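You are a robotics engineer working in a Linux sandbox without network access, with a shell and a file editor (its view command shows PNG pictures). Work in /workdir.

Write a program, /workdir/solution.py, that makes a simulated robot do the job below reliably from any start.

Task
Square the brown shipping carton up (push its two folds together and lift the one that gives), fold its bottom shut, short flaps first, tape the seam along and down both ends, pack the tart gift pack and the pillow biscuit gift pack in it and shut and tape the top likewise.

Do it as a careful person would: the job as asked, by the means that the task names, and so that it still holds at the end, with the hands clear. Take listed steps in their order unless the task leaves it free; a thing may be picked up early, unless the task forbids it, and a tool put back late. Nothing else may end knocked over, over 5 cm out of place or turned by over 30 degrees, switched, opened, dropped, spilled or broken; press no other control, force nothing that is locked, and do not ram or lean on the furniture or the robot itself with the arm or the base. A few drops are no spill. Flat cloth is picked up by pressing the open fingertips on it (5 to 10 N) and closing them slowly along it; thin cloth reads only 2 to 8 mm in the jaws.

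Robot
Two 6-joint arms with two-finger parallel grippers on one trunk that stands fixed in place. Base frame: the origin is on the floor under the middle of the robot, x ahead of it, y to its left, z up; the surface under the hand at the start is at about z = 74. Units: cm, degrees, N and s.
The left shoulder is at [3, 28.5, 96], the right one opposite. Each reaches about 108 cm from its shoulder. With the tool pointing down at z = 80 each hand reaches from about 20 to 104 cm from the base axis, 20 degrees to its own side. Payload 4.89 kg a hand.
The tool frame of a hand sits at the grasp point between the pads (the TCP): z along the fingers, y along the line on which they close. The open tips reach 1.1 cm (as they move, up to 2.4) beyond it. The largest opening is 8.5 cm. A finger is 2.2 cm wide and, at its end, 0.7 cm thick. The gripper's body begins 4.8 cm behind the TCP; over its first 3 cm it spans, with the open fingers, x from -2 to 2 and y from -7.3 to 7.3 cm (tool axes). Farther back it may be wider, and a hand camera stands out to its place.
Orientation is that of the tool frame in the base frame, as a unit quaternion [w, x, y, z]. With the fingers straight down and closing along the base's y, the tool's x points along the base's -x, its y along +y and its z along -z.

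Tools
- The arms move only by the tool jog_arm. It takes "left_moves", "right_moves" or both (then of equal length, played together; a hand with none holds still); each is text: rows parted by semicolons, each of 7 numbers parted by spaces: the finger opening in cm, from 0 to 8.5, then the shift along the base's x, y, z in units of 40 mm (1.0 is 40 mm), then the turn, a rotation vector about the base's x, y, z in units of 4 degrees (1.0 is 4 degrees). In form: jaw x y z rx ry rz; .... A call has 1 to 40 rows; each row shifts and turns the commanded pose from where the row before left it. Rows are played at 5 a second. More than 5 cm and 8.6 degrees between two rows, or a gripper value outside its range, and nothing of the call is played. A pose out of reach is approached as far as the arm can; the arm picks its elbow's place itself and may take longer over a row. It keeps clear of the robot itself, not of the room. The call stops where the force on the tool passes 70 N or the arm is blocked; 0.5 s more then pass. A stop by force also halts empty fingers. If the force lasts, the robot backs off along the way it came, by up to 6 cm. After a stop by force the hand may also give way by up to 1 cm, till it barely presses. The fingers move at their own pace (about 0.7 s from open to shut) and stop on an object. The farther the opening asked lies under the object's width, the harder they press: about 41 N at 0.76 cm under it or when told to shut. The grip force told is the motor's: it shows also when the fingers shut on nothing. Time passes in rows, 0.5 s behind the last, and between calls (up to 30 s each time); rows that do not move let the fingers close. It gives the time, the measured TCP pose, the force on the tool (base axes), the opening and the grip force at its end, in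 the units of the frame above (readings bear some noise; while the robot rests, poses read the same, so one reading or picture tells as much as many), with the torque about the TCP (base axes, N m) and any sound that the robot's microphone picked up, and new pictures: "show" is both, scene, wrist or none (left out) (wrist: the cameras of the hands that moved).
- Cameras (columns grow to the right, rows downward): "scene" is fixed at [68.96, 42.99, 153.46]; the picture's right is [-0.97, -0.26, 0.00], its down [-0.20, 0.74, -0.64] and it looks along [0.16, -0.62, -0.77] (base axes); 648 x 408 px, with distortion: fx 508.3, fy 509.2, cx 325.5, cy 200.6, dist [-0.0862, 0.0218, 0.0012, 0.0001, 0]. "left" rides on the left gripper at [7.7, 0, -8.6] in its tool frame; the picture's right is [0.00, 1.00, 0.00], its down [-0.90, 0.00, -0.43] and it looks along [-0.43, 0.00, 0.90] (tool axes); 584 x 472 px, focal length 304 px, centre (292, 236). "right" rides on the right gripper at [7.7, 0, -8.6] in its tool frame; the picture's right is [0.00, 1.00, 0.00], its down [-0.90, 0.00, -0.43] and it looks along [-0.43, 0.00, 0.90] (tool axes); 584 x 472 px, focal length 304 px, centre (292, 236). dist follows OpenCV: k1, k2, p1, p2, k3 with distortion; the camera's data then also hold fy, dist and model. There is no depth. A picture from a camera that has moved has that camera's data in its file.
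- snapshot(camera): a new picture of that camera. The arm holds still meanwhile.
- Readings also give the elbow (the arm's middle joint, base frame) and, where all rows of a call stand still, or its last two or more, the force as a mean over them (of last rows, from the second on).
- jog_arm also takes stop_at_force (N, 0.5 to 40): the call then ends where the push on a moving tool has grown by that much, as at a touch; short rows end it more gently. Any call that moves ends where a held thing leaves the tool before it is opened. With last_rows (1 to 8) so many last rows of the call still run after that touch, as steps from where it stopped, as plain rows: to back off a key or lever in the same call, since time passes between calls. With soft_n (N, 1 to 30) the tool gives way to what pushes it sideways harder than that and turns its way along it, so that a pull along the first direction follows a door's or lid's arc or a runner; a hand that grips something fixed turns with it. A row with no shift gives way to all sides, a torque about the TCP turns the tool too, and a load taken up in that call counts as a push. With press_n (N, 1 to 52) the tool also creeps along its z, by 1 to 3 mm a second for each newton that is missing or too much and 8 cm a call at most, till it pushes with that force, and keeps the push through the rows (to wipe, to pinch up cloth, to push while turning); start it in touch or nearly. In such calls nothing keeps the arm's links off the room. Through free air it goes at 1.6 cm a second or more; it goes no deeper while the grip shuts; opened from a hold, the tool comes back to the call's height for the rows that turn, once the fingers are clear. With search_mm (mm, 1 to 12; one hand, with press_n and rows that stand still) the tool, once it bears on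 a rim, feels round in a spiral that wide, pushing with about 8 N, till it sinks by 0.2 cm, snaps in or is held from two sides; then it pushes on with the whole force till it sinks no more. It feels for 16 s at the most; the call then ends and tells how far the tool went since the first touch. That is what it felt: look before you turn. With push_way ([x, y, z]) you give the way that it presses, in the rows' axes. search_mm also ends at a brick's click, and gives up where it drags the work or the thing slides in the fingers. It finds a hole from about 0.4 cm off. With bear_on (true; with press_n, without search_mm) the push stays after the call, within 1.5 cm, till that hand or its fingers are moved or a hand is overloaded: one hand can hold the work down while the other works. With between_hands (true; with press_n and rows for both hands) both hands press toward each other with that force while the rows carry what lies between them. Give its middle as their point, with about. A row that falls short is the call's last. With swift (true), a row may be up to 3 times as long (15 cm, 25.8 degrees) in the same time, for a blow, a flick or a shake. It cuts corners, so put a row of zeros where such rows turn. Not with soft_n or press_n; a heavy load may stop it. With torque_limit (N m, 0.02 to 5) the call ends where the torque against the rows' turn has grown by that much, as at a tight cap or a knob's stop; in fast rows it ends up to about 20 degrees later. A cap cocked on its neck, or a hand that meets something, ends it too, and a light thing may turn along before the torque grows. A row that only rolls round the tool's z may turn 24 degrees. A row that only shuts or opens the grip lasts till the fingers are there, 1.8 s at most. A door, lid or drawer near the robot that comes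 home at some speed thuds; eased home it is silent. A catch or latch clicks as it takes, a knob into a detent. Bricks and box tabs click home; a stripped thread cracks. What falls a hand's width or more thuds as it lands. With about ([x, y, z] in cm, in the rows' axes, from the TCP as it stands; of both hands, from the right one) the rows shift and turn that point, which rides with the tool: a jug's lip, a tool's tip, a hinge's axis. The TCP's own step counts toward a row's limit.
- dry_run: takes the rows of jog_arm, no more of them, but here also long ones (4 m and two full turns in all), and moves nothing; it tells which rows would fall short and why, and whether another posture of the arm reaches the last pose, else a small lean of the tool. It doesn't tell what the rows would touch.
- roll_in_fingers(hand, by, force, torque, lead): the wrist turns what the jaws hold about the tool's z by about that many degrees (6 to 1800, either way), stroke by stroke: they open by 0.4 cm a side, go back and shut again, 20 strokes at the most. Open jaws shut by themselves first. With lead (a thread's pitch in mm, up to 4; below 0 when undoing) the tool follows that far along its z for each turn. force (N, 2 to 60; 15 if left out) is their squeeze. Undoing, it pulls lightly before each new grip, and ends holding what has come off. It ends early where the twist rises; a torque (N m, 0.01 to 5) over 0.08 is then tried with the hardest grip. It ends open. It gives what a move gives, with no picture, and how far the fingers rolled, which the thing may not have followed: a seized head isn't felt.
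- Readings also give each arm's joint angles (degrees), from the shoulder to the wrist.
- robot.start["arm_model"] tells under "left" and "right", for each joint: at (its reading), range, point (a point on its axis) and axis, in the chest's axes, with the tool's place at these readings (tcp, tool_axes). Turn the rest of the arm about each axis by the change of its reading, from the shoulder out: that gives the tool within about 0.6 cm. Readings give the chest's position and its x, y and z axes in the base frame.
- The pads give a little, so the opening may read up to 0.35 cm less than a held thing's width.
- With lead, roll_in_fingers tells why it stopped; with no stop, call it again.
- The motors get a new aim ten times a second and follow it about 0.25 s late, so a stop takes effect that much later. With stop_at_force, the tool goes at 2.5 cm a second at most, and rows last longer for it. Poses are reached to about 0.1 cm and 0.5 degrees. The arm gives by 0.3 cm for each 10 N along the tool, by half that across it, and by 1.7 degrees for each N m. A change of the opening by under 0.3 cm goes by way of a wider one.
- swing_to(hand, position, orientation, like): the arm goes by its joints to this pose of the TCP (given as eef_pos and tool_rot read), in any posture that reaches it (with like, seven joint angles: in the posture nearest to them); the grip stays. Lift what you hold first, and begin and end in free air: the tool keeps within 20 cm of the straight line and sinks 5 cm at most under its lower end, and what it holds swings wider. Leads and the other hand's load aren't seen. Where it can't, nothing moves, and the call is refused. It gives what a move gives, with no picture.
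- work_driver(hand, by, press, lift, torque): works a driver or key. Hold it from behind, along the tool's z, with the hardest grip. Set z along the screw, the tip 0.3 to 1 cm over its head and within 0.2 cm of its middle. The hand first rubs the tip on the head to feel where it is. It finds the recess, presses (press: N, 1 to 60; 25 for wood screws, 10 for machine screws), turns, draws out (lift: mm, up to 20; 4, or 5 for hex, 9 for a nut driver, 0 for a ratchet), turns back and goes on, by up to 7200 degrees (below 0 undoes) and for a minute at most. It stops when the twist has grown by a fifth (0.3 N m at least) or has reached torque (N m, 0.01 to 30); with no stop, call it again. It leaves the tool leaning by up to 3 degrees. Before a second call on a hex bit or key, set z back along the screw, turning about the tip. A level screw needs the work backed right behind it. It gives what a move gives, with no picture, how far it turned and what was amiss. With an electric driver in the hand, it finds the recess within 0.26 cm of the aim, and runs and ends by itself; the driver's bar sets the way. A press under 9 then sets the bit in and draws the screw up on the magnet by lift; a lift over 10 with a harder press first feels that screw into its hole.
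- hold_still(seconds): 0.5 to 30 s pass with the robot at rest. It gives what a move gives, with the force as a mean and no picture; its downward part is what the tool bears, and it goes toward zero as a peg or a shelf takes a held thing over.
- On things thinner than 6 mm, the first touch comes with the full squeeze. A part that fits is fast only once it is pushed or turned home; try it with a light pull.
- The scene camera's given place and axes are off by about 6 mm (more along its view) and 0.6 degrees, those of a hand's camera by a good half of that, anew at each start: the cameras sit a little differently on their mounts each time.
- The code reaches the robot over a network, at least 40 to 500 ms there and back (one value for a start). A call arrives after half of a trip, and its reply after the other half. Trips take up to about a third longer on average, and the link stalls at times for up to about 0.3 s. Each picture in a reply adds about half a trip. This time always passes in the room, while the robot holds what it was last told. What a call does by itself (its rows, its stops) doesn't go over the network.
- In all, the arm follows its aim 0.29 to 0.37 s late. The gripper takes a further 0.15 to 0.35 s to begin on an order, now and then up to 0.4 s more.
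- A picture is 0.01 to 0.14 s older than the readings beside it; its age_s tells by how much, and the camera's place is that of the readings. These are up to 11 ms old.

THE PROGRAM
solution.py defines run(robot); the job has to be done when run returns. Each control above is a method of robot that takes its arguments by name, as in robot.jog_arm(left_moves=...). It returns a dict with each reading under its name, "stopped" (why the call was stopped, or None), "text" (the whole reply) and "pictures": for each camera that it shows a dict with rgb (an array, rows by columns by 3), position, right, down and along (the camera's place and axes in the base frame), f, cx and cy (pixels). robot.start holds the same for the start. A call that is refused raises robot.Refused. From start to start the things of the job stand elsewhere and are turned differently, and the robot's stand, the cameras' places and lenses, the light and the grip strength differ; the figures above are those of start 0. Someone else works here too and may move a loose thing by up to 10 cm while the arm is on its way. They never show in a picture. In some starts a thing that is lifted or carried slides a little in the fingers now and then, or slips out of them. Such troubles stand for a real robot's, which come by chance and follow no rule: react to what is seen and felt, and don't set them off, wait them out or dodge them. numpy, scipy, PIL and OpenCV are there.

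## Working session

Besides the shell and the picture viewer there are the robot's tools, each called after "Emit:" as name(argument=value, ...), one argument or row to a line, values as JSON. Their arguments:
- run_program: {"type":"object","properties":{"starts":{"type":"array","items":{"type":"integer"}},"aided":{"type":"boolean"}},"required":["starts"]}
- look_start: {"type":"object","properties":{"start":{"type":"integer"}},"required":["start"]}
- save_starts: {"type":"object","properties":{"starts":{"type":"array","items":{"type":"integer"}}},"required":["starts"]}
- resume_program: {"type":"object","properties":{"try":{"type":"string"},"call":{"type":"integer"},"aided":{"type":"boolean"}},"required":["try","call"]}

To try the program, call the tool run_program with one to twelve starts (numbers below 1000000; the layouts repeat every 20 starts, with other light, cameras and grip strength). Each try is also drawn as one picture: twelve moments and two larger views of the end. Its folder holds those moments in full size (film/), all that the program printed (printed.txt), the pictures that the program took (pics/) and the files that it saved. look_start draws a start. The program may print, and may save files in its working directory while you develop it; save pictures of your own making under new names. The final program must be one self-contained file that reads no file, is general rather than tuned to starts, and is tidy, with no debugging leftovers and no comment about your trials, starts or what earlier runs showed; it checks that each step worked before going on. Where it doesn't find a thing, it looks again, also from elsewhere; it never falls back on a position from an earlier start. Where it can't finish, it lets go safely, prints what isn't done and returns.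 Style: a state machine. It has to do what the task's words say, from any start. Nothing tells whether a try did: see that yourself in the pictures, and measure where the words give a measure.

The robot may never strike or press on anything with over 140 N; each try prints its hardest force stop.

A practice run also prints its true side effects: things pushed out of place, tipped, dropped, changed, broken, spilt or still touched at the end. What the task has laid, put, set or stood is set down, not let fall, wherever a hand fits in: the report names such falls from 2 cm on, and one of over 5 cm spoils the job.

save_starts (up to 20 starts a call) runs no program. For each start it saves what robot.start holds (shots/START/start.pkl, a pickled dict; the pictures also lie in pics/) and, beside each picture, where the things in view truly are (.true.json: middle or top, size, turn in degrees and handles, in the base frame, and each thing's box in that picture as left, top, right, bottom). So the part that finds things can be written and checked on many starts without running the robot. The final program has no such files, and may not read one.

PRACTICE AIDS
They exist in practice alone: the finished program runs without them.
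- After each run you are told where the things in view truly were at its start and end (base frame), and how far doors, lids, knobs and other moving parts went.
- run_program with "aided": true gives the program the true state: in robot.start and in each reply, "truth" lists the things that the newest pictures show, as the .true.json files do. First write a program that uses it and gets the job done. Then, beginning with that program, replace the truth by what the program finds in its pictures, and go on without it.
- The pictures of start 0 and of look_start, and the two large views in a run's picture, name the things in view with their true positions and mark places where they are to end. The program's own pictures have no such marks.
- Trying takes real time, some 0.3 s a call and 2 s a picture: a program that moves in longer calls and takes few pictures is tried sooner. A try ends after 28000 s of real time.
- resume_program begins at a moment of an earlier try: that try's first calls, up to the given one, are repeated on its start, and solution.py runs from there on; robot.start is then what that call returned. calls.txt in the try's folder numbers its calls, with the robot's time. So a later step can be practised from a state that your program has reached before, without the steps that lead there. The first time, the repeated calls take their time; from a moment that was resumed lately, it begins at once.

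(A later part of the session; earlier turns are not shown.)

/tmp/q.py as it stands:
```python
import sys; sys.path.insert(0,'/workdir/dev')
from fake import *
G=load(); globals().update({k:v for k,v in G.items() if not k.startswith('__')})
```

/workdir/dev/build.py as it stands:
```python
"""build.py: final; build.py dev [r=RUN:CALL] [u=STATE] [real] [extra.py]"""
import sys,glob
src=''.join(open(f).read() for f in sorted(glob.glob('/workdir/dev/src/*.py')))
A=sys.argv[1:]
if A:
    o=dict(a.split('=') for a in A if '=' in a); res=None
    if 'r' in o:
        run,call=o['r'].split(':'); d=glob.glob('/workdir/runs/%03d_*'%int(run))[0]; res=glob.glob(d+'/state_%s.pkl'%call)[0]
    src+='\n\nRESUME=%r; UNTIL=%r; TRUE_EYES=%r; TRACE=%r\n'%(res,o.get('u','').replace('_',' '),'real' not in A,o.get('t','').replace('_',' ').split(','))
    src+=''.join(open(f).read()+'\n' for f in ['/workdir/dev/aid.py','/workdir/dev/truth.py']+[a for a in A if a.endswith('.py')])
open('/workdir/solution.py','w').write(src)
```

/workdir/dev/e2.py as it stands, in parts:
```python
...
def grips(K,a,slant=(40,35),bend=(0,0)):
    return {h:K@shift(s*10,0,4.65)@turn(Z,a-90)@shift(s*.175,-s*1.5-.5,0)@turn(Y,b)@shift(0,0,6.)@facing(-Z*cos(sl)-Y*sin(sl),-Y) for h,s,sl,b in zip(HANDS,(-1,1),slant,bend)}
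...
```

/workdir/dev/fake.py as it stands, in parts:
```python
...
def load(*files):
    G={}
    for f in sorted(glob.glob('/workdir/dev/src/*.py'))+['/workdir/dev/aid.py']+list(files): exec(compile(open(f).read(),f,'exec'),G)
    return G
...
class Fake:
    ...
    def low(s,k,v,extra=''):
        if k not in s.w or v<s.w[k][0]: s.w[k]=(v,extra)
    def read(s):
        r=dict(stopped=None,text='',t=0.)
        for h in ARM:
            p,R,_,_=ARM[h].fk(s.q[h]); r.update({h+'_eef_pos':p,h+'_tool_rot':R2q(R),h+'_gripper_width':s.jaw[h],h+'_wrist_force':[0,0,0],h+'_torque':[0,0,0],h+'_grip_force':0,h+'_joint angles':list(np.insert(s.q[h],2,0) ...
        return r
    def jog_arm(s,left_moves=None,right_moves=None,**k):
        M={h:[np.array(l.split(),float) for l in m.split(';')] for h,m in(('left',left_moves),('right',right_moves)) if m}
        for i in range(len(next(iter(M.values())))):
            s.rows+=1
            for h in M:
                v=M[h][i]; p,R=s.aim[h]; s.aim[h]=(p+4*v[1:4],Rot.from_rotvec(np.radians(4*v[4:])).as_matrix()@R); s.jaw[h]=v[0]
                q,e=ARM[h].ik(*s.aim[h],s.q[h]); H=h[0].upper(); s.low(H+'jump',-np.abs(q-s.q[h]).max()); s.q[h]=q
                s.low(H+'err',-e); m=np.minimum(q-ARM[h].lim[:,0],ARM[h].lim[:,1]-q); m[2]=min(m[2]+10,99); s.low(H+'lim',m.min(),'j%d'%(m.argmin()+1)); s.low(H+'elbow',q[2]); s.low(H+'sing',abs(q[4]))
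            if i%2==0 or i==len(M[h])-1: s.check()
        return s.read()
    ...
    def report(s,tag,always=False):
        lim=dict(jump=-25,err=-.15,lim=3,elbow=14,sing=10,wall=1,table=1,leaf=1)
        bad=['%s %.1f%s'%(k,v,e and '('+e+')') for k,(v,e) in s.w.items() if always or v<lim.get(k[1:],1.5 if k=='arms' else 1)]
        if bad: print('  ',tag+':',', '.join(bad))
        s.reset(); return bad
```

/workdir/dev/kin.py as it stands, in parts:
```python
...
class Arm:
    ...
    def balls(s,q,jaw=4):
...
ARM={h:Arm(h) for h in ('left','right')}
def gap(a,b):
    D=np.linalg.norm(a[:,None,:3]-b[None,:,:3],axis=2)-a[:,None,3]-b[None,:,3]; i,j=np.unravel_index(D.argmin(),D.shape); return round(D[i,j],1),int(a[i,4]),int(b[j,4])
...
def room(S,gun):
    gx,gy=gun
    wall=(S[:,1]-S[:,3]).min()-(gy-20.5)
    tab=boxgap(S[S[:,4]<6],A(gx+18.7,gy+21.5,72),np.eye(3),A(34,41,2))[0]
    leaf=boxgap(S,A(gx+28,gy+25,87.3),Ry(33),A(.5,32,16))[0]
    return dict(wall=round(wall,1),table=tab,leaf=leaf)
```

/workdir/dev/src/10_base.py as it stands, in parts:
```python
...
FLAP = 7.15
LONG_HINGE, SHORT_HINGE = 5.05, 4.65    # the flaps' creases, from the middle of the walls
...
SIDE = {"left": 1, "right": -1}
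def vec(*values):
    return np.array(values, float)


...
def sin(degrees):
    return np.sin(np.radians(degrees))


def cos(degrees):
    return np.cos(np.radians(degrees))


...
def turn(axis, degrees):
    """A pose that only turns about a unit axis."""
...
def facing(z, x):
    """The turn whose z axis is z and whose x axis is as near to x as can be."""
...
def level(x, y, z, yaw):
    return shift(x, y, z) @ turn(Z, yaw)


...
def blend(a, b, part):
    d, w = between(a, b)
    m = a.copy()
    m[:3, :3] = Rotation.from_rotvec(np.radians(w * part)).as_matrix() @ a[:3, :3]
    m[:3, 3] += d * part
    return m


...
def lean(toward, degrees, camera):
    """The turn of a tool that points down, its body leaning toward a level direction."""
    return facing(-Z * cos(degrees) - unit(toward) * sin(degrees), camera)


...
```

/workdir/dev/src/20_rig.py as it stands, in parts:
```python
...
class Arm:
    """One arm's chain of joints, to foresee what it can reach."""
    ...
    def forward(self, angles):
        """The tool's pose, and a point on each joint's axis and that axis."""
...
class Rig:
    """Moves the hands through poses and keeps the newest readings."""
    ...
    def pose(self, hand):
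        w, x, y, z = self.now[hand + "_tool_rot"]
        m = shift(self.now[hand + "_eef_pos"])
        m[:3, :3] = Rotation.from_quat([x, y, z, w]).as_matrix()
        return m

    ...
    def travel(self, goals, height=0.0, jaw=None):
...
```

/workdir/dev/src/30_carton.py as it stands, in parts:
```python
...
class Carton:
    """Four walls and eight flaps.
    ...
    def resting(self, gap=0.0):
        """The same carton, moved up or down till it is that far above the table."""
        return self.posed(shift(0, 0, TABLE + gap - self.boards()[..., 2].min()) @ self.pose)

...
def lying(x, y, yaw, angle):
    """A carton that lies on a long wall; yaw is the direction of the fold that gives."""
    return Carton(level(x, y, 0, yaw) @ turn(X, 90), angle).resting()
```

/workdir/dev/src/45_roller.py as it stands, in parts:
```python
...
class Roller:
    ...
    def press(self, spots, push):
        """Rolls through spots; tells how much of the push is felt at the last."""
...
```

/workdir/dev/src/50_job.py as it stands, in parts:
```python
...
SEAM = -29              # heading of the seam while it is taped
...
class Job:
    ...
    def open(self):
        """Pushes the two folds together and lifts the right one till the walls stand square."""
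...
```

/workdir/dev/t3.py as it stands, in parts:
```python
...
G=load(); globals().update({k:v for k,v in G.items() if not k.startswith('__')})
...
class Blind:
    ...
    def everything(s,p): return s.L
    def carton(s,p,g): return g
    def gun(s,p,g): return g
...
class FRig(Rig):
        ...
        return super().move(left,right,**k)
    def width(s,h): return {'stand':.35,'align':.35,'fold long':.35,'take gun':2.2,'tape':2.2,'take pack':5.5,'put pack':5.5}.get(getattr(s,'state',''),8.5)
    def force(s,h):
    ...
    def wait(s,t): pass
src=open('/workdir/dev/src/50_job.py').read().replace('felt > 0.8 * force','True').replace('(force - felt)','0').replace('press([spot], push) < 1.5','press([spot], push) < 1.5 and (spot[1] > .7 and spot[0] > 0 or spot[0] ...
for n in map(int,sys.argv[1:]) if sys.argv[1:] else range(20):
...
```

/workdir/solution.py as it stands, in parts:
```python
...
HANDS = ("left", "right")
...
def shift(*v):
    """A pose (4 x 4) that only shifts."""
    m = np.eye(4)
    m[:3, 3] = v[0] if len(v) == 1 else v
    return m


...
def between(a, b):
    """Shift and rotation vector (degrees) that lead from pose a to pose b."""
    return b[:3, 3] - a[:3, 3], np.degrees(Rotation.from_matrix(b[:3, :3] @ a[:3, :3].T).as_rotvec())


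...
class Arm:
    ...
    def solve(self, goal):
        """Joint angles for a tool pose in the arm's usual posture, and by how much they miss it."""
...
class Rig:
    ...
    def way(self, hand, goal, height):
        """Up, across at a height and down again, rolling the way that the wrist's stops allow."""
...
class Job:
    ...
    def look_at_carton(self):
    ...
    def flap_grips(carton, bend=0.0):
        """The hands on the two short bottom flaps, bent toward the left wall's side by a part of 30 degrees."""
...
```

View /workdir/v/m.png

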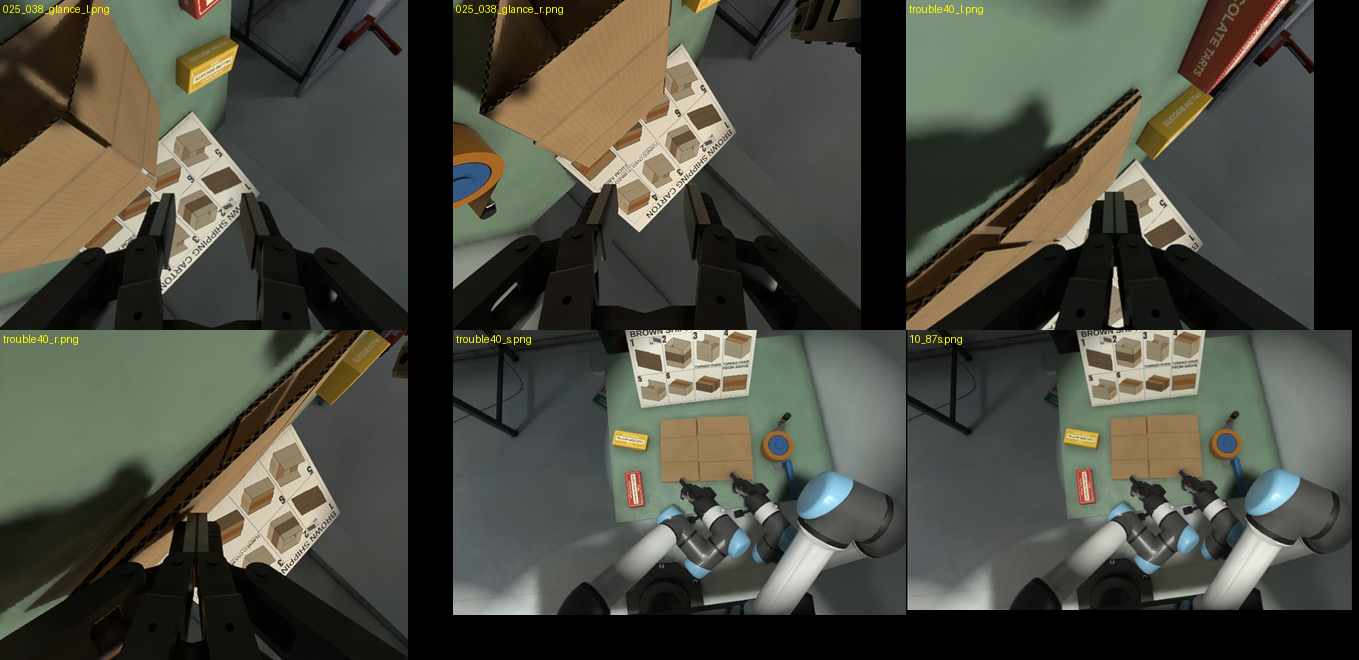

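```bash
cd /workdir/dev; cat kin.py; cat > /tmp/a.py <<'E'
exec(open('/tmp/q.py').read())
import pickle
np.set_printoptions(precision=1,suppress=True,linewidth=200)
for f in ['025_start22/see_038_glance','025_start5/see_061_glance']:
    d=pickle.load(open('/workdir/runs/%s.pkl'%f,'rb')); J=d['pictures'][0]['joints']; q={h:np.delete(J[h],2) for h in J}
    B={h:ARM[h].balls(q[h],4) for h in q}; print(q,gap(B['left'],B['right']))
    L=B['left']
    for a in np.unique(L[:,4]):
        print(int(a),[round(gap(L[L[:,4]==a],L[L[:,4]==b])[0],1) for b in np.unique(L[:,4])])
E
python3 /tmp/a.py
```

```text
import numpy as np, pickle
from lib import *
M=pickle.load(open('/workdir/shots/0/start.pkl','rb'))['arm_model']
IDX=[0,1,3,4,5,6]
def rod(a,t):
    K=np.array([[0,-a[2],a[1]],[a[2],0,-a[0]],[-a[1],a[0],0]]); return np.eye(3)+np.sin(t)*K+(1-np.cos(t))*K@K
class Arm:
    def __init__(s,h):
        m=M[h]; s.h=h; s.q0=np.array(m['at'])[IDX]; s.P=np.array(m['point'])[IDX]+[0,0,96]; s.ax=np.array([unit(a) for a in np.array(m['axis'])[IDX]])
        s.tcp=np.array(m['tcp'])+[0,0,96]; s.Rt=np.array(m['tool_axes']).T; s.lim=np.array(m['range'])[IDX]
    def fk(s,q):
        R=np.eye(3); t=np.zeros(3); P=[];AX=[]
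        for i in range(6):
            p=R@s.P[i]+t; a=R@s.ax[i]; P.append(p); AX.append(a)
            Q=rod(a,np.radians(q[i]-s.q0[i])); R=Q@R; t=Q@(t-p)+p
        return R@s.tcp+t,R@s.Rt,np.array(P),np.array(AX)
    def ik(s,p,R,q):
        q=np.array(q,float)
        for it in range(40):
            p1,R1,P,AX=s.fk(q); e=np.r_[p-p1,20*Rot.from_matrix(R@R1.T).as_rotvec()]
            if np.linalg.norm(e)<.02: break
            J=np.vstack([np.cross(AX,p1-P).T,20*AX.T]); d=np.degrees(np.linalg.solve(J.T@J+1.*np.eye(6),J.T@e))
            q=np.clip(q+d*min(1,15/np.abs(d).max()),s.lim[:,0],s.lim[:,1])
        return q,np.linalg.norm(e)
    def track(s,way,q=None):
        q=s.q0 if q is None else q; out=[]
        for p,R in way:
            p0,R0,_,_=s.fk(q); w=Rot.from_matrix(R@R0.T).as_rotvec(); n=int(max(np.linalg.norm(p-p0)/5,np.linalg.norm(w)/.2))+1
            for k in range(1,n+1): q,e=s.ik(p0+(p-p0)*k/n,Rot.from_rotvec(w*k/n).as_matrix()@R0,q)
            out.append((q,e))
        return out
    def balls(s,q,jaw=4):
        p,R,P,AX=s.fk(q); inw=unit(P[4]-P[3]); S=[]
        def cap(a,b,r,name):
            for t in np.linspace(0,1,int(np.linalg.norm(b-a)/2)+2): S.append((*(a+(b-a)*t),r,name))
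        cap(P[1],P[2]+inw*13.2,6,0); cap(P[2]-inw*1,P[2]+inw*14,6,0)
        cap(P[2],P[3],4.5,1); cap(P[3]-inw*2,P[4],4.3,2)
        w=p-R[:,2]*24.2; d=unit(w-P[4]); cap(P[4]-d*2,w,4.2,3); cap(w-R[:,2]*2,p-R[:,2]*12,4,4)
        L=lambda x,y,z: p+R@A(x,y,z)
        cap(L(4,0,-11.5),L(8,0,-9.9),1.9,5); cap(L(-4,0,-11),L(-4,0,-9.5),2.1,5)
        for g in (1,-1):
            cap(L(0,g*(jaw/2+.4),1.2),L(0,g*(jaw/2+.6),-1),1.,6); cap(L(0,g*(jaw/2+1.2),-2.5),L(0,g*5.6,-7),1.6,5); cap(L(0,g*5.6,-7),L(0,0,-8),1.8,5)
        return np.array(S)
ARM={h:Arm(h) for h in ('left','right')}
def gap(a,b):
    D=np.linalg.norm(a[:,None,:3]-b[None,:,:3],axis=2)-a[:,None,3]-b[None,:,3]; i,j=np.unravel_index(D.argmin(),D.shape); return round(D[i,j],1),int(a[i,4]),int(b[j,4])
def boxgap(S,c,R,half):
    d=np.abs((S[:,:3]-c)@R)-half; D=np.linalg.norm(np.maximum(d,0),axis=1)+np.minimum(d.max(1),0)-S[:,3]; return round(D.min(),1),int(S[D.argmin(),4])
def room(S,gun):
    gx,gy=gun
    wall=(S[:,1]-S[:,3]).min()-(gy-20.5)
    tab=boxgap(S[S[:,4]<6],A(gx+18.7,gy+21.5,72),np.eye(3),A(34,41,2))[0]
    leaf=boxgap(S,A(gx+28,gy+25,87.3),Ry(33),A(.5,32,16))[0]
    return dict(wall=round(wall,1),table=tab,leaf=leaf)
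{'left': array([ 57.5,  47.4,  64.8, 117.7, 149.1,  29.9]), 'right': array([-41.8,   5.9, 154.4, 200.5,  31.8,   5.5])} (np.float64(6.3), 4, 5)
0 [np.float64(-12.0), np.float64(-9.6), np.float64(28.9), np.float64(27.2), np.float64(37.9), np.float64(39.7), np.float64(45.3)]
1 [np.float64(-9.6), np.float64(-9.0), np.float64(-8.6), np.float64(4.0), np.float64(3.4), np.float64(3.4), np.float64(10.2)]
2 [np.float64(28.9), np.float64(-8.6), np.float64(-8.6), np.float64(-8.5), np.float64(1.7), np.float64(2.9), np.float64(9.4)]
3 [np.float64(27.2), np.float64(4.0), np.float64(-8.5), np.float64(-8.4), np.float64(-8.0), np.float64(6.8), np.float64(18.1)]
4 [np.float64(37.9), np.float64(3.4), np.float64(1.7), np.float64(-8.0), np.float64(-8.0), np.float64(-2.0), np.float64(6.3)]
5 [np.float64(39.7), np.float64(3.4), np.float64(2.9), np.float64(6.8), np.float64(-2.0), np.float64(-4.2), np.float64(-1.0)]
6 [np.float64(45.3), np.float64(10.2), np.float64(9.4), np.float64(18.1), np.float64(6.3), np.float64(-1.0), np.float64(-2.0)]
{'left': array([ 57.5,  47.9,  62.1, 112.8, 148.1,  31.8]), 'right': array([-42.5,   6.2, 153.4, 197.2,  30.3,   3.2])} (np.float64(6.5), 4, 5)
0 [np.float64(-12.0), np.float64(-9.6), np.float64(28.9), np.float64(27.2), np.float64(38.2), np.float64(39.4), np.float64(45.1)]
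1 [np.float64(-9.6), np.float64(-9.0), np.float64(-8.6), np.float64(4.0), np.float64(3.5), np.float64(3.4), np.float64(10.3)]
2 [np.float64(28.9), np.float64(-8.6), np.float64(-8.6), np.float64(-8.5), np.float64(1.7), np.float64(2.9), np.float64(9.6)]
3 [np.float64(27.2), np.float64(4.0), np.float64(-8.5), np.float64(-8.4), np.float64(-8.0), np.float64(6.8), np.float64(18.1)]
4 [np.float64(38.2), np.float64(3.5), np.float64(1.7), np.float64(-8.0), np.float64(-8.0), np.float64(-2.0), np.float64(6.3)]
5 [np.float64(39.4), np.float64(3.4), np.float64(2.9), np.float64(6.8), np.float64(-2.0), np.float64(-4.2), np.float64(-1.0)]
6 [np.float64(45.1), np.float64(10.3), np.float64(9.6), np.float64(18.1), np.float64(6.3), np.float64(-1.0), np.float64(-2.0)]
```

```bash
cd /workdir/dev; cat > /tmp/a.py <<'E'
exec(open('/tmp/q.py').read())
np.set_printoptions(precision=1,suppress=True,linewidth=200)
print(ARM['left'].lim.T, ARM['right'].lim.T)
for h in ARM:
  print(h,list(range(90,171,10)))
  for j4 in range(0,241,20):
    o=[]
    for j5 in range(90,171,10):
        g=[]
        for j6 in (0,90,180,270):
            L=ARM[h].balls(np.array([20,30,70,j4,j5,j6.__float__()]),4); g.append(gap(L[L[:,4]==1],L[L[:,4]>=4])[0])
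        o.append('%.0f/%.0f'%(min(g),max(g)))
    print(j4,*o)
  break
E
python3 /tmp/a.py
python3 - <<'E'
s=open('/workdir/dev/fake.py').read()
s=s.replace("        for h in ARM:\n            for k,v in room","        for h in ARM:\n            L=B[h]; s.low(h[0].upper()+'self',gap(L[L[:,4]==1],L[L[:,4]>=4])[0])\n            for k,v in room")
s=s.replace("lim=dict(jump","lim=dict(self=4.5,jump").replace("1.5 if k=='arms'","4.5 if k=='arms'")
open('/workdir/dev/fake.py','w').write(s)
s=open('/workdir/dev/t3.py').read()
s=s.replace("def carton(s,p,g): return g","def carton(s,p,g,close=False): return g").replace("'tape':2.2,","")
s=s.replace("src=open('/workdir/dev/src/50_job.py').read().replace","src=open('/workdir/dev/src/45_roller.py').read().replace").replace("""'press([spot], push) < 1.5','press([spot], push) < 1.5 and (spot[1] > .7 and spot[0] > 0 or spot[0] < -11.4)'); exec(src,G); Job=G['Job']""","""'press([spot], push) < 1.5','press([spot], push) < 1.5 and (spot[1] > .7 and spot[0] > 0 or spot[0] < -11.4)'); exec(src,G)""")
open('/workdir/dev/t3.py','w').write(s)
E
(python3 t3.py 0 2 5 > /tmp/o1 &  python3 t3.py 11 12 19 > /tmp/o2; wait); cat /tmp/o1 /tmp/o2
```

```text
[[-170.  -95.    2.  -66. -170. -175.]
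 [ 170.  112.  164.  273.  170.  175.]] [[-170.  -95.    2.  -66. -170. -175.]
 [ 170.  112.  164.  273.  170.  175.]]
left [90, 100, 110, 120, 130, 140, 150, 160, 170]
0 5/7 4/5 2/3 -0/2 -2/0 -4/-0 -4/-1 -4/-1 -4/-0
20 8/8 6/8 4/6 2/5 0/3 -1/2 -2/1 -3/1 -3/0
40 8/8 8/8 6/7 5/6 3/6 1/4 -0/3 -2/2 -3/0
60 8/8 8/8 7/7 6/6 5/6 3/4 1/3 -1/2 -3/0
80 8/8 8/8 7/7 6/6 5/6 3/4 1/3 -1/2 -3/0
100 8/8 8/8 7/7 6/6 5/6 3/4 1/3 -1/2 -3/0
120 8/8 8/8 7/7 6/6 5/6 3/4 1/3 -1/2 -3/0
140 8/8 8/8 7/7 6/6 5/6 3/4 1/3 -1/2 -3/0
160 8/8 8/8 7/7 6/6 5/6 3/4 1/3 -1/2 -3/0
180 8/8 8/8 7/7 6/6 5/6 3/4 1/3 -1/2 -3/0
200 7/7 7/7 7/7 6/6 5/6 3/4 1/3 -1/2 -3/0
220 6/6 6/6 6/6 6/6 5/5 3/4 1/3 -1/2 -3/0
240 5/5 5/5 5/5 5/5 4/4 2/3 0/2 -2/0 -4/-2
layout 0
   lay out0: arms 3.9(5/5)
   stand0: Lself 3.0, Rself 2.3
   align0: Rself 3.2
   fold short0: arms 2.0(5/5)
   fold long0: arms 1.4(5/5)
   tape far end0: Rerr -2.7, Relbow 2.0
   turn over1: Rself 4.4
   spread1: arms 3.0(5/5)
   fold short1: arms 2.0(5/5)
   fold long1: arms 1.2(5/5)
layout 2
   lay out0: arms 3.5(5/5)
   stand0: arms 4.0(4/0), Lself 2.7, Rself 2.1, Rtable 0.8
   align0: Rself 3.1
   fold short0: arms 2.0(5/5)
   fold long0: arms 1.4(5/5)
   turn over0: Rself 4.1
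   turn over1: Rself 4.0
   spread1: arms 3.0(5/5)
   fold short1: arms 2.0(5/5)
   fold long1: arms 1.3(5/5)
   tape near end1: Rself 4.2
layout 5
   lay out0: arms 3.5(5/5)
   stand0: arms 4.1(4/0), Lself 2.7, Rself 2.0
   align0: Rself 3.1
   fold short0: arms 2.0(5/5)
   fold long0: arms 1.4(5/5)
   tape far end0: Rerr -8.7, Relbow 2.0
   spread1: arms 3.0(5/5)
   put pack1: Lelbow 10.4
   fold short1: arms 2.0(5/5)
   fold long1: arms 1.3(5/5)
   tape near end1: Rself 4.4
layout 11
   lay out0: arms 3.2(5/5)
   stand0: Lself 2.4, Rself 1.3, Rtable 0.8
   align0: Rself 3.8
   fold short0: arms 2.0(5/5)
   fold long0: arms 1.4(5/5)
   turn over1: Lself 4.4, Rself 4.0
   spread1: arms 3.0(5/5)
   take pack1: Lleaf -2.0
   fold short1: arms 2.0(5/5)
   fold long1: arms 1.2(5/5)
layout 12
   lay out0: arms 3.2(5/5)
   open0: Rwall 0.7
   stand0: Lself 2.4, Rself 1.3
   align0: Rself 3.8
   fold short0: arms 2.0(5/5)
   fold long0: arms 1.4(5/5)
   turn over1: Rself 4.1
   spread1: arms 3.0(5/5)
   take pack1: Lleaf 0.9
   fold short1: arms 2.0(5/5)
   fold long1: arms 1.2(5/5)
layout 19
   lay out0: arms 3.6(5/5)
   stand0: Lself 2.9, Rself 2.1
   align0: Rself 3.5
   fold short0: arms 2.0(5/5)
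   fold long0: arms 1.4(5/5)
   turn over1: Rself 4.0
   spread1: arms 3.0(5/5)
   take pack1: Lleaf 0.5
   fold short1: arms 2.0(5/5)
   fold long1: arms 1.2(5/5)
```

```bash
cd /workdir/dev; cat > x3.py <<'E'
def stand(self):
    rig=self.rig; carton=self.look_at_carton(); grips=self.flap_grips(carton)
    goals={h: grips[h] @ shift(0, 0, -6) for h in HANDS}
    def dry(ways):
        mv={}
        for h,w in ways.items():
            at=rig.aim[h]; L=[]
            for p in w:
                d,r=between(at,p); at=p; L.append(' '.join('%.4f'%v for v in (4,*(d/4),*(r/4))))
            mv[h+'_moves']='; '.join(L)
        try: return rig.robot.r.dry_run(**mv)['text'][:420]
        except Exception as e: return 'EXC '+str(e)[:200]
    for H in (98,92):
        W={h:rig.way(h,goals[h],H) for h in HANDS}
        for hs in (('left',),('right',),HANDS): print(H,hs,dry({h:W[h] for h in hs}).replace('\n',' | '))
    print([np.round(rig.arms['left'].solve(p)[0]) for p in rig.way('left',goals['left'],98)])
    return None
Job.stand=stand
E
python3 build.py dev r=25:32 x3.py; sed -i "s#025_start0/#025_start22/#; s#025_start5/#025_start22/#" ../solution.py; grep RESUME= ../solution.py
```

```text
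RESUME=None; UNTIL=''; TRUE_EYES=True; TRACE=['']Traceback (most recent call last):
  File "/workdir/dev/build.py", line 8, in <module>
    run,call=o['r'].split(':'); d=glob.glob('/workdir/runs/%03d_*'%int(run))[0]; res=glob.glob(d+'/state_%s.pkl'%call)[0]
                                                                                     ~~~~~~~~~~~~~~~~~~~~~~~~~~~~~~~~~^^^
IndexError: list index out of range
```

```bash
cd /workdir/dev; sed -i "s#d=glob.glob('/workdir/runs/%03d_\*'%int(run))\[0\]#run,_,st=run.partition('_'); d=glob.glob('/workdir/runs/%03d_start%s'%(int(run),st or '*'))[0]#" build.py; python3 build.py dev r=25_22:32 x3.py; grep RESUME= ../solution.py
```

```text
RESUME='/workdir/runs/025_start22/state_32.pkl'; UNTIL=''; TRUE_EYES=True; TRACE=['']
```

Emit:
resume_program(
  try="025_start22",
  call=32,
  aided=true,
)

```text
start 22: the program ran to its end; ended at 75 s after 9 calls; force stops 0; side effects: none; picture: runs/026_start22/film.png
truly, at the start (base frame, cm): brown shipping carton middle [65.5, -19.4, 74.2], turned -90.0 degrees; tart gift pack middle [59.0, -0.4, 75.9], turned 1.0 degrees; brown shipping carton inside top [61.0, -19.4, 81.3], turned -90.0 degrees; pillow biscuit gift pack middle [77.1, -0.5, 75.9], turned -107.0 degrees; brown shipping carton back bottom flap middle [56.9, -33.4, 75.1], turned to 0.0 degrees (shut 90.0, open 0.0); brown shipping carton back wall middle [65.5, -33.4, 75.1], turned to 178.0 degrees (shut 90.0, open 0.0); brown shipping carton back top flap middle [74.1, -33.4, 75.1], turned to 0.0 degrees (shut 90.0, open 0.0); blue tape gun middle [64.3, -54.5, 76.9], turned 2.0 degrees; brown shipping carton front bottom flap middle [56.9, -19.4, 74.2], turned to 0.0 degrees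 (shut 90.0, open 0.0); brown shipping carton left bottom flap middle [57.3, -16.4, 74.8], turned to 0.0 degrees (shut 90.0, open 0.0); brown shipping carton left wall middle [65.5, -16.4, 74.8], turned to 2.0 degrees (shut 90.0, open 0.0); brown shipping carton front top flap middle [74.1, -19.4, 74.2], turned to 0.0 degrees (shut 90.0, open 0.0); brown shipping carton left top flap middle [73.7, -16.4, 74.8], turned to 0.0 degrees (shut 90.0, open 0.0)
truly, at the end (base frame, cm): brown shipping carton middle [69.1, -22.8, 74.2], turned -90.0 degrees; tart gift pack middle [59.0, -0.4, 75.9], turned 1.0 degrees; brown shipping carton inside top [64.6, -22.8, 81.3], turned -90.0 degrees; pillow biscuit gift pack middle [77.1, -0.5, 75.9], turned -107.0 degrees; brown shipping carton back bottom flap middle [60.5, -32.8, 84.4], turned to 0.0 degrees (shut 90.0, open 0.0); brown shipping carton back wall middle [69.1, -32.7, 84.4], turned to 135.4 degrees (shut 90.0, open 0.0); brown shipping carton left bottom flap middle [60.8, -17.7, 79.4], turned to 0.0 degrees (shut 90.0, open 0.0); brown shipping carton left wall middle [69.1, -17.6, 79.4], turned to 44.6 degrees (shut 90.0, open 0.0); brown shipping carton right bottom flap middle [60.9, -37.9, 79.1], turned to 0.0 degrees (shut 90.0, open 0.0); brown shipping carton left top flap middle [77.3, -17.6, 79.4], turned to 0.0 degrees (shut 90.0, open 0.0); brown shipping carton right wall middle [69.1, -37.9, 79.2], turned to 44.6 degrees (shut 90.0, open 0.0); brown shipping carton back top flap middle [77.7, -32.7, 84.4], turned to 0.0 degrees (shut 90.0, open 0.0); brown shipping carton front bottom flap middle [60.4, -22.8, 74.2], turned to 0.2 degrees (shut 90.0, open 0.0); blue tape gun middle [64.3, -54.5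, 76.9], turned 2.0 degrees; brown shipping carton right top flap middle [77.4, -37.9, 79.1], turned to -0.0 degrees (shut 90.0, open 0.0); brown shipping carton front top flap middle [77.7, -22.8, 74.2], turned to 0.1 degrees (shut 90.0, open 0.0)
truly, parts that move: brown shipping carton back bottom flap turns from 90 (shut) to 0 (open) degrees: 0 at the start, 0 to 0 on the way, 0 at the end; brown shipping carton back wall turns from 90 (shut) to 0 (open) degrees: 178 at the start, 87 to 178 on the way, 135.4 at the end; brown shipping carton back top flap turns from 90 (shut) to 0 (open) degrees: 0 at the start, 0 to 0 on the way, 0 at the end; brown shipping carton front bottom flap turns from 90 (shut) to 0 (open) degrees: 0 at the start, 0 to 0.3 on the way, 0.2 at the end; brown shipping carton left bottom flap turns from 90 (shut) to 0 (open) degrees: 0 at the start, 0 to 0 on the way, 0 at the end; brown shipping carton left wall turns from 90 (shut) to 0 (open) degrees: 2 at the start, 2 to 93 on the way, 44.6 at the end; brown shipping carton front top flap turns from 90 (shut) to 0 (open) degrees: 0 at the start, 0 to 0.1 on the way, 0.1 at the end; brown shipping carton left top flap turns from 90 (shut) to 0 (open) degrees: 0 at the start, 0 to 0 on the way, 0 at the end
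98 ('left',) left hand would fall short: row 5, 6 (row 5: the arm would meet the robot's body; short by 1.0 cm and 5.0 degrees; no clear posture reaches the last pose from here; it does with the tool turned by [-10.0, 8.0, -8.0] degrees about the base axes)
98 ('right',) right hand would fall short: row 6 (row 6: the arm would meet the robot's body; short by 2.2 cm and 0.0 degrees; no clear posture reaches the last pose from here; it does with the tool turned by [-9.0, 9.0, -9.0] degrees about the base axes)
98 ('left', 'right') left hand would fall short: row 5, 6 (row 5: the arm would meet the robot's body; short by 1.0 cm and 5.0 degrees; no clear posture reaches the last pose from here; it does with the tool turned by [-10.0, 8.0, -8.0] degrees about the base axes) | right hand would fall short: row
92 ('left',) left hand would fall short: row 5, 6 (row 5: the arm would meet the robot's body; short by 1.2 cm and 5.0 degrees; no clear posture reaches the last pose from here; it does with the tool turned by [-10.0, 8.0, -8.0] degrees about the base axes)
92 ('right',) right hand would fall short: row 6 (row 6: the arm would meet the robot's body; short by 2.3 cm and 0.0 degrees; no clear posture reaches the last pose from here; it does with the tool turned by [-9.0, 9.0, -9.0] degrees about the base axes)
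92 ('left', 'right') left hand would fall short: row 5, 6 (row 5: the arm would meet the robot's body; short by 1.2 cm and 5.0 degrees; no clear posture reaches the last pose from here; it does with the tool turned by [-10.0, 8.0, -8.0] degrees about the base axes) | right hand would fall short: row
[array([ 23.,  23.,   0.,  86., 133.,  64., -45.]), array([ 33.,  26.,   0.,  81., 131.,  87., -26.]), array([ 44.,  32.,   0.,  76., 128., 111.,  -7.]), array([ 52.,  40.,   0.,  69., 123., 133.,  13.]), array([ 59.,  50.,   0.,  62., 112., 153.,  37.]), array([ 59.,  61.,   0.,  65., 127., 153.,
```

```bash
cd /workdir/dev; cat > x4.py <<'E'
def run(robot):
    import re,time
    rig=Rig(robot); rng=np.random.default_rng(1); out=[]
    home={h:rig.aim[h].copy() for h in HANDS}
    for h,o in (('left','right'),('right','left')):
        rig.travel({h:shift(62,SIDE[h]*25,112)@lean(X,0,-X),o:(shift(35,SIDE[o]*(50 if o=='right' else 70),118)@lean(X,0,-X))},height=112)
        A=rig.arms[h]; q0=np.array(rig.now[h+'_joint angles'],float); s=SIDE[h]
        for n in range(420):
            k=n%3
            q=q0.copy(); q[0]=s*rng.uniform(-20,60) if h=='left' else rng.uniform(-60,35)
            q[1]=rng.uniform(-10,65); q[3]=rng.uniform(40,163) if k else rng.uniform(135,164); q[4]=rng.uniform(20,250); q[6]=rng.uniform(-170,170)
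            q[5]=rng.uniform(20,160) if k==0 else (168 if k==1 else 12)
            Q=[]
            mid=q.copy()
            if k==0: mid[3]=125
            else: mid[5]=90+(q[5]-90)*.4
            Q=[q0+(mid-q0)*t for t in np.linspace(0,1,11)[1:]]+[mid+(q-mid)*t for t in np.linspace(0,1,29)[1:]]
            at=rig.aim[h]; L=[]
            for j in Q:
                p=A.forward(j)[0]; d,r=between(at,p); at=p; L.append(' '.join('%.4f'%v for v in (4,*(d/4),*(r/4))))
            try: t=robot.dry_run(**{h+'_moves':'; '.join(L)})['text']
            except robot.Refused as e: t='REF '+str(e)
            out.append((h,np.array(Q),t))
        pickle.dump(out,open('dry.pkl','wb'))
E
python3 build.py dev x4.py
```

```text
(no output)
```

Emit:
run_program(
  starts=[15],
  aided=true,
)

```text
start 15: the program ran to its end; ended at 307 s after 842 calls; force stops 0; side effects: none; picture: runs/027_start15/film.png
truly, at the start (base frame, cm): brown shipping carton middle [63.1, -1.3, 74.2], turned -87.0 degrees; tart gift pack middle [71.2, 16.2, 75.9], turned -14.0 degrees; brown shipping carton inside top [58.7, -1.5, 81.3], turned -87.0 degrees; pillow biscuit gift pack middle [86.6, 9.4, 75.9], turned 25.0 degrees; blue tape gun middle [69.3, -39.5, 76.9], turned 2.0 degrees; brown shipping carton back wall middle [63.9, -15.3, 75.1], turned to 178.0 degrees (shut 90.0, open 0.0); brown shipping carton back top flap middle [72.5, -14.8, 75.1], turned to 0.0 degrees (shut 90.0, open 0.0); brown shipping carton back bottom flap middle [55.3, -15.7, 75.1], turned to 0.0 degrees (shut 90.0, open 0.0); brown shipping carton front top flap middle [71.8, -0.8, 74.2], turned to 0.0 degrees (shut 90.0, open 0.0); brown shipping carton front bottom flap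 middle [54.5, -1.8, 74.2], turned to 0.0 degrees (shut 90.0, open 0.0); brown shipping carton left wall middle [63.0, 1.7, 74.8], turned to 2.0 degrees (shut 90.0, open 0.0); brown shipping carton left top flap middle [71.2, 2.1, 74.8], turned to 0.0 degrees (shut 90.0, open 0.0); brown shipping carton left bottom flap middle [54.8, 1.3, 74.8], turned to 0.0 degrees (shut 90.0, open 0.0)
truly, at the end (base frame, cm): brown shipping carton middle [63.1, -1.3, 74.2], turned -87.0 degrees; tart gift pack middle [71.2, 16.2, 75.9], turned -14.0 degrees; brown shipping carton inside top [58.7, -1.5, 81.3], turned -87.0 degrees; pillow biscuit gift pack middle [86.6, 9.4, 75.9], turned 25.0 degrees; brown shipping carton back wall middle [63.9, -15.3, 75.1], turned to 178.0 degrees (shut 90.0, open 0.0); brown shipping carton back bottom flap middle [55.3, -15.7, 75.1], turned to 0.0 degrees (shut 90.0, open 0.0); blue tape gun middle [69.3, -39.5, 76.9], turned 2.0 degrees; brown shipping carton back top flap middle [72.5, -14.8, 75.1], turned to 0.0 degrees (shut 90.0, open 0.0); brown shipping carton front bottom flap middle [54.5, -1.8, 74.2], turned to 0.0 degrees (shut 90.0, open 0.0)
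truly, parts that move: brown shipping carton back wall turns from 90 (shut) to 0 (open) degrees: 178 at the start, 178 to 178 on the way, 178 at the end; brown shipping carton back top flap turns from 90 (shut) to 0 (open) degrees: 0 at the start, 0 to 0 on the way, 0 at the end; brown shipping carton back bottom flap turns from 90 (shut) to 0 (open) degrees: 0 at the start, 0 to 0 on the way, 0 at the end; brown shipping carton front top flap turns from 90 (shut) to 0 (open) degrees: 0 at the start, 0 to 0 on the way, 0 at the end; brown shipping carton front bottom flap turns from 90 (shut) to 0 (open) degrees: 0 at the start, 0 to 0 on the way, 0 at the end; brown shipping carton left wall turns from 90 (shut) to 0 (open) degrees: 2 at the start, 2 to 2 on the way, 2 at the end; brown shipping carton left top flap turns from 90 (shut) to 0 (open) degrees: 0 at the start, 0 to 0 on the way, 0 at the end; brown shipping carton left bottom flap turns from 90 (shut) to 0 (open) degrees: 0 at the start, 0 to 0 on the way, 0 at the end
```

```bash
cd /workdir/dev; cat > /tmp/a.py <<'E'
import pickle,re,collections,numpy as np,cv2
D=pickle.load(open('/workdir/runs/027_start15/dry.pkl','rb'))
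C=collections.Counter(); B=[]
for h,Q,t in D:
    m=re.search(r'\(row (\d+): ([^;]*);',t)
    C[(h,m.group(2)[:40] if m else t[:40])]+=1
    if m and 'body' in m.group(2): B.append((h,Q[int(m.group(1))-1],Q[max(0,int(m.group(1))-2)]))
print(C)
im=np.full((760,1400,3),255,'uint8')
def panel(ix,iy,a,b,ra,rb,sel):
    for h,q,_ in B:
        if sel(q):
            x=int(ix*460+20+(q[a]-ra[0])/(ra[1]-ra[0])*420); y=int(iy*380+360-(q[b]-rb[0])/(rb[1]-rb[0])*340); cv2.circle(im,(x,y),2,(255,0,0) if h=='left' else (0,0,255),-1)
    cv2.rectangle(im,(ix*460+20,iy*380+20),(ix*460+440,iy*380+360),(0,0,0)); cv2.putText(im,'x=q%d %s y=q%d %s'%(a,ra,b,rb),(ix*460+20,iy*380+15),0,.5,(0,0,0))
panel(0,0,4,5,(0,260),(0,180),lambda q:1); panel(1,0,6,5,(-180,180),(0,180),lambda q:1); panel(2,0,3,5,(40,170),(0,180),lambda q:1)
panel(0,1,4,3,(0,260),(100,170),lambda q:40<q[5]<135); panel(1,1,1,3,(-20,70),(100,170),lambda q:40<q[5]<135); panel(2,1,0,3,(-70,70),(100,170),lambda q:40<q[5]<135)
cv2.imwrite('/workdir/v/m.png',im)
E
python3 /tmp/a.py
```

```text
Counter({('right', 'every row is in reach'): 238, ('left', 'every row is in reach'): 215, ('left', "the arm would meet the robot's body"): 195, ('right', "the arm would meet the robot's body"): 182, ('left', 'the arm would meet the other arm'): 10})
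```

View /workdir/v/m.png

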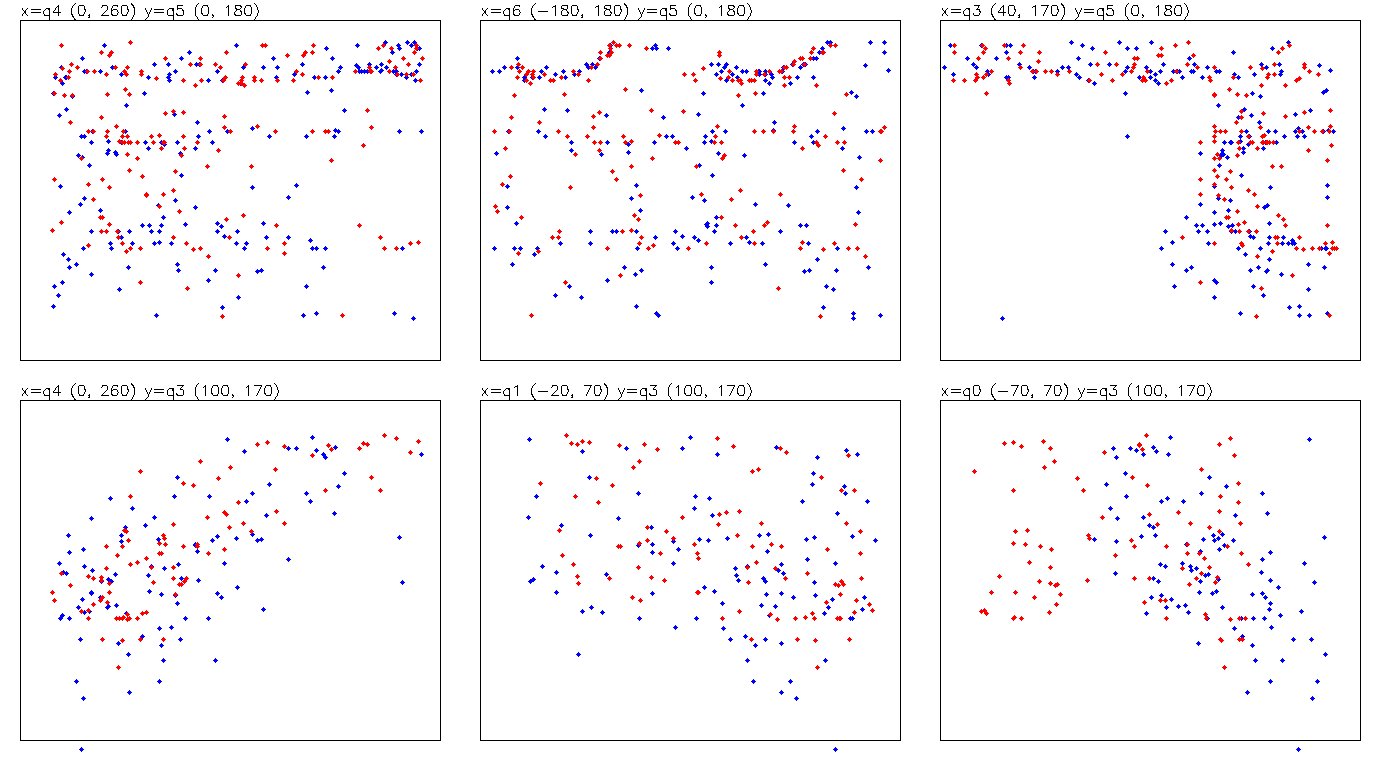

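```bash
cd /workdir/dev; python3 - <<'E'
s=open('fake.py').read()
s=s.replace("            L=B[h]; s.low(h[0].upper()+'self',gap(L[L[:,4]==1],L[L[:,4]>=4])[0])\n","")
s=s.replace("s.low(H+'elbow',q[2]);","s.low(H+'elbow',q[2]); s.low(H+'fold',160-q[2]); s.low(H+'wrist',148-q[4]);")
s=s.replace("lim=dict(self=4.5,jump","lim=dict(fold=5,wrist=6,jump").replace("4.5 if k=='arms'","1.1 if k=='arms'")
open('fake.py','w').write(s)
E
(python3 t3.py 0 2 5 > /tmp/o1 &  python3 t3.py 11 12 19 > /tmp/o2; wait); cat /tmp/o1 /tmp/o2; python3 - <<'E'
import json
for n in range(20):
    T={}
    for c in('scene','left','right'):
        for t in json.load(open(f'/workdir/shots/{n}/pics/000_{c}.true.json'))['things']: T[t['name']]=t
    g=T['blue tape gun']['centre']; print(n,(round(g[0]-15.3),g[1]),end='; ')
E
```

```text
layout 0
   stand0: Lwrist -4.9, Rfold 4.8
   tape far end0: Rerr -2.7, Relbow 2.0
layout 2
   stand0: Lwrist -5.0, Rfold 4.6, Rtable 0.8
layout 5
   stand0: Lwrist -5.0, Rfold 4.8
   tape far end0: Rerr -8.7, Relbow 2.0
   put pack1: Lelbow 10.4
layout 11
   stand0: Lwrist -4.1, Rtable 0.8
   take pack1: Lleaf -2.0
layout 12
   open0: Rwall 0.7
   stand0: Lwrist -4.1
   take pack1: Lleaf 0.9
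layout 19
   stand0: Lwrist -4.6
   take pack1: Lleaf 0.5
0 (64, -49.5); 1 (59, -44.5); 2 (49, -54.5); 3 (64, -44.5); 4 (64, -44.5); 5 (64, -54.5); 6 (54, -39.5); 7 (54, -44.5); 8 (49, -44.5); 9 (64, -49.5); 10 (64, -54.5); 11 (49, -39.5); 12 (59, -39.5); 13 (59, -49.5); 14 (64, -44.5); 15 (54, -39.5); 16 (64, -44.5); 17 (59, -49.5); 18 (54, -44.5); 19 (59, -44.5); 
```

```bash
cd /workdir/dev; cat > /tmp/a.py <<'E'
exec(open('/tmp/q.py').read())
np.set_printoptions(precision=0,suppress=True,linewidth=200)
AR={h:Arm(kin.M[h],vec(0,0,96)) for h in HANDS}
def grips(carton,S,bend=0,pre=0):
    g={}
    for hand,index,along,slant,most in (("left",0,1.0,S[0],30),("right",1,-2.0,S[1],25)):
        wall=carton.wall(index)@turn(Z,-90*SIDE[hand])
        g[hand]=wall@shift(0,along,SHORT_HINGE)@turn(Y,-most*bend)@shift(0,0,FLAP-1.3)@facing(-Z*cos(slant)-Y*sin(slant),-Y)@shift(0,0,-pre)
    return g
for S,yaw,cx in (((40,35),-90,69),((50,35),-90,69),((40,35),-105,69),((45,35),-102,71),((48,35),-100,71),((45,40),-105,72),((45,35),-110,71)):
    print(S,yaw,cx)
    for x0,y0 in ((49,-54.5),(64,-54.5),(49,-39.5),(64,-39.5)):
        c=lying(max(cx,x0+5),y0+26.6,yaw,45); held=lying(c.pose[0,3],y0+31,yaw,90).resting(2).pose
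        stood=Carton(level(max(66,x0+8),y0+31.5,0,SEAM)).resting()
        keys=[grips(c,S,0,6),grips(c,S),grips(Carton(held,90),S),grips(Carton(held,136),S),grips(Carton(blend(held,stood.pose,.5)).resting(1.5),S,.5),grips(stood,S,1),grips(stood,S,0)]
        J=[{h:AR[h].solve(k[h]) for h in HANDS} for k in keys]
        B=[{h:ARM[h].balls(np.delete(j[h][0],2),2) for h in HANDS} for j in J]
        print('  ',x0,y0,'L5',np.array([j['left'][0][5] for j in J]),'Lel',np.array([j['left'][0][3] for j in J[-2:]]),'Rel',np.array([j['right'][0][3] for j in J[:6]]),'R5 %.0f'%min(j['right'][0][5] for j in J[:6]),'R4 %.0f'%max(j['right'][0][4] for j in J[:6]),'gap',min(gap(b['left'],b['right'])[0] for b in B[:6]),'miss %.1f'%max(j[h][1] for j in J[:6] for h in HANDS),'wall',min(room(b['right'],(x0+15.3,y0))['wall'] for b in B[:6]))
E
python3 /tmp/a.py
```

```text
(40, 35) -90 69
   49 -54.5 L5 [153. 153. 124.  96.  85.  49.  50.] Lel [98. 71.] Rel [150. 139. 142. 133. 112.  78.] R5 32 R4 250 gap 4.3 miss 0.0 wall 2.5
   64 -54.5 L5 [153. 153. 124.  96.  84.  48.  50.] Lel [89. 59.] Rel [150. 139. 142. 133. 107.  65.] R5 32 R4 250 gap 4.3 miss 0.0 wall 2.5
   49 -39.5 L5 [152. 151. 116.  82.  80.  44.  51.] Lel [113.  87.] Rel [144. 134. 132. 122. 102.  57.] R5 56 R4 265 gap 5.8 miss 0.0 wall 4.5
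   64 -39.5 L5 [152. 151. 116.  82.  79.  43.  52.] Lel [104.  76.] Rel [144. 134. 132. 122.  98.  41.] R5 56 R4 265 gap 5.8 miss 0.0 wall 4.5
(50, 35) -90 69
   49 -54.5 L5 [146. 147. 117.  85.  75.  38.  40.] Lel [97. 74.] Rel [150. 139. 142. 133. 112.  78.] R5 32 R4 250 gap 3.9 miss 0.0 wall 2.5
   64 -54.5 L5 [146. 147. 117.  85.  75.  37.  40.] Lel [88. 61.] Rel [150. 139. 142. 133. 107.  65.] R5 32 R4 250 gap 3.9 miss 0.0 wall 2.5
   49 -39.5 L5 [147. 147. 111.  71.  72.  34.  43.] Lel [111.  87.] Rel [144. 134. 132. 122. 102.  57.] R5 56 R4 265 gap 3.9 miss 0.0 wall 4.5
   64 -39.5 L5 [147. 147. 111.  71.  71.  34.  43.] Lel [102.  76.] Rel [144. 134. 132. 122.  98.  41.] R5 56 R4 265 gap 3.9 miss 0.0 wall 4.5
(40, 35) -105 69
   49 -54.5 L5 [147. 145. 108.  74.  79.  49.  50.] Lel [98. 71.] Rel [151. 141. 140. 130. 112.  78.] R5 55 R4 273 gap 6.1 miss 3.8 wall 8.7
   64 -54.5 L5 [147. 145. 108.  74.  78.  48.  50.] Lel [89. 59.] Rel [151. 141. 140. 130. 108.  65.] R5 55 R4 273 gap 6.1 miss 3.8 wall 8.7
   49 -39.5 L5 [142. 139.  98.  59.  73.  44.  51.] Lel [113.  87.] Rel [142. 133. 128. 118. 101.  57.] R5 89 R4 268 gap 5.8 miss 0.0 wall 15.9
   64 -39.5 L5 [142. 139.  98.  59.  73.  43.  52.] Lel [104.  76.] Rel [142. 133. 128. 118.  96.  41.] R5 89 R4 268 gap 5.8 miss 0.0 wall 16.4
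(45, 35) -102 71
   49 -54.5 L5 [148. 146. 109.  72.  75.  43.  45.] Lel [98. 73.] Rel [148. 138. 138. 128. 111.  78.] R5 51 R4 271 gap 4.8 miss 0.0 wall 8.4
   64 -54.5 L5 [148. 146. 109.  72.  75.  42.  45.] Lel [89. 60.] Rel [148. 138. 138. 128. 106.  65.] R5 51 R4 271 gap 4.8 miss 0.0 wall 8.4
   49 -39.5 L5 [144. 142. 100.  59.  71.  39.  47.] Lel [112.  87.] Rel [140. 131. 126. 116. 100.  57.] R5 82 R4 265 gap 4.8 miss 0.0 wall 14.6
   64 -39.5 L5 [144. 142. 100.  59.  71.  38.  47.] Lel [103.  76.] Rel [140. 131. 126. 116.  95.  41.] R5 82 R4 265 gap 4.8 miss 0.0 wall 14.6
(48, 35) -100 71
   49 -54.5 L5 [148. 147. 109.  72.  74.  40.  42.] Lel [98. 73.] Rel [148. 138. 138. 128. 111.  78.] R5 48 R4 268 gap 4.2 miss 0.0 wall 7.2
   64 -54.5 L5 [148. 147. 109.  72.  73.  39.  42.] Lel [88. 61.] Rel [148. 138. 138. 128. 106.  65.] R5 48 R4 268 gap 4.2 miss 0.0 wall 7.2
   49 -39.5 L5 [145. 144. 101.  59.  70.  36.  44.] Lel [112.  87.] Rel [141. 131. 127. 117. 100.  57.] R5 77 R4 265 gap 4.2 miss 0.0 wall 13.3
   64 -39.5 L5 [145. 144. 101.  59.  69.  36.  45.] Lel [102.  76.] Rel [141. 131. 127. 117.  96.  41.] R5 77 R4 265 gap 4.2 miss 0.0 wall 13.3
(45, 40) -105 72
   49 -54.5 L5 [146. 144. 105.  68.  74.  43.  45.] Lel [98. 73.] Rel [148. 138. 136. 125. 106.  73.] R5 53 R4 262 gap 5.4 miss 0.0 wall 10.6
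   64 -54.5 L5 [146. 144. 105.  68.  74.  42.  45.] Lel [89. 60.] Rel [148. 138. 136. 125. 101.  60.] R5 53 R4 262 gap 5.4 miss 0.0 wall 10.6
   49 -39.5 L5 [142. 139.  96.  55.  70.  39.  47.] Lel [112.  87.] Rel [140. 131. 124. 113.  94.  51.] R5 81 R4 258 gap 5.4 miss 0.0 wall 14.8
   64 -39.5 L5 [142. 139.  96.  55.  69.  38.  47.] Lel [103.  76.] Rel [140. 131. 124. 113.  90.  32.] R5 81 R4 258 gap 5.4 miss 0.0 wall 14.8
(45, 35) -110 71
   49 -54.5 L5 [143. 141. 101.  62.  72.  43.  45.] Lel [98. 73.] Rel [148. 138. 136. 126. 110.  78.] R5 69 R4 273 gap 5.3 miss 2.1 wall 15.5
   64 -54.5 L5 [143. 141. 101.  62.  72.  42.  45.] Lel [89. 60.] Rel [148. 138. 136. 126. 106.  65.] R5 69 R4 273 gap 5.3 miss 2.1 wall 15.5
   49 -39.5 L5 [138. 135.  91.  49.  68.  39.  47.] Lel [112.  87.] Rel [137. 129. 123. 113.  98.  57.] R5 98 R4 261 gap 4.8 miss 0.0 wall 16.4
   64 -39.5 L5 [138. 135.  91.  49.  67.  38.  47.] Lel [103.  76.] Rel [137. 129. 123. 113.  94.  41.] R5 98 R4 261 gap 4.8 miss 0.0 wall 16.9
```

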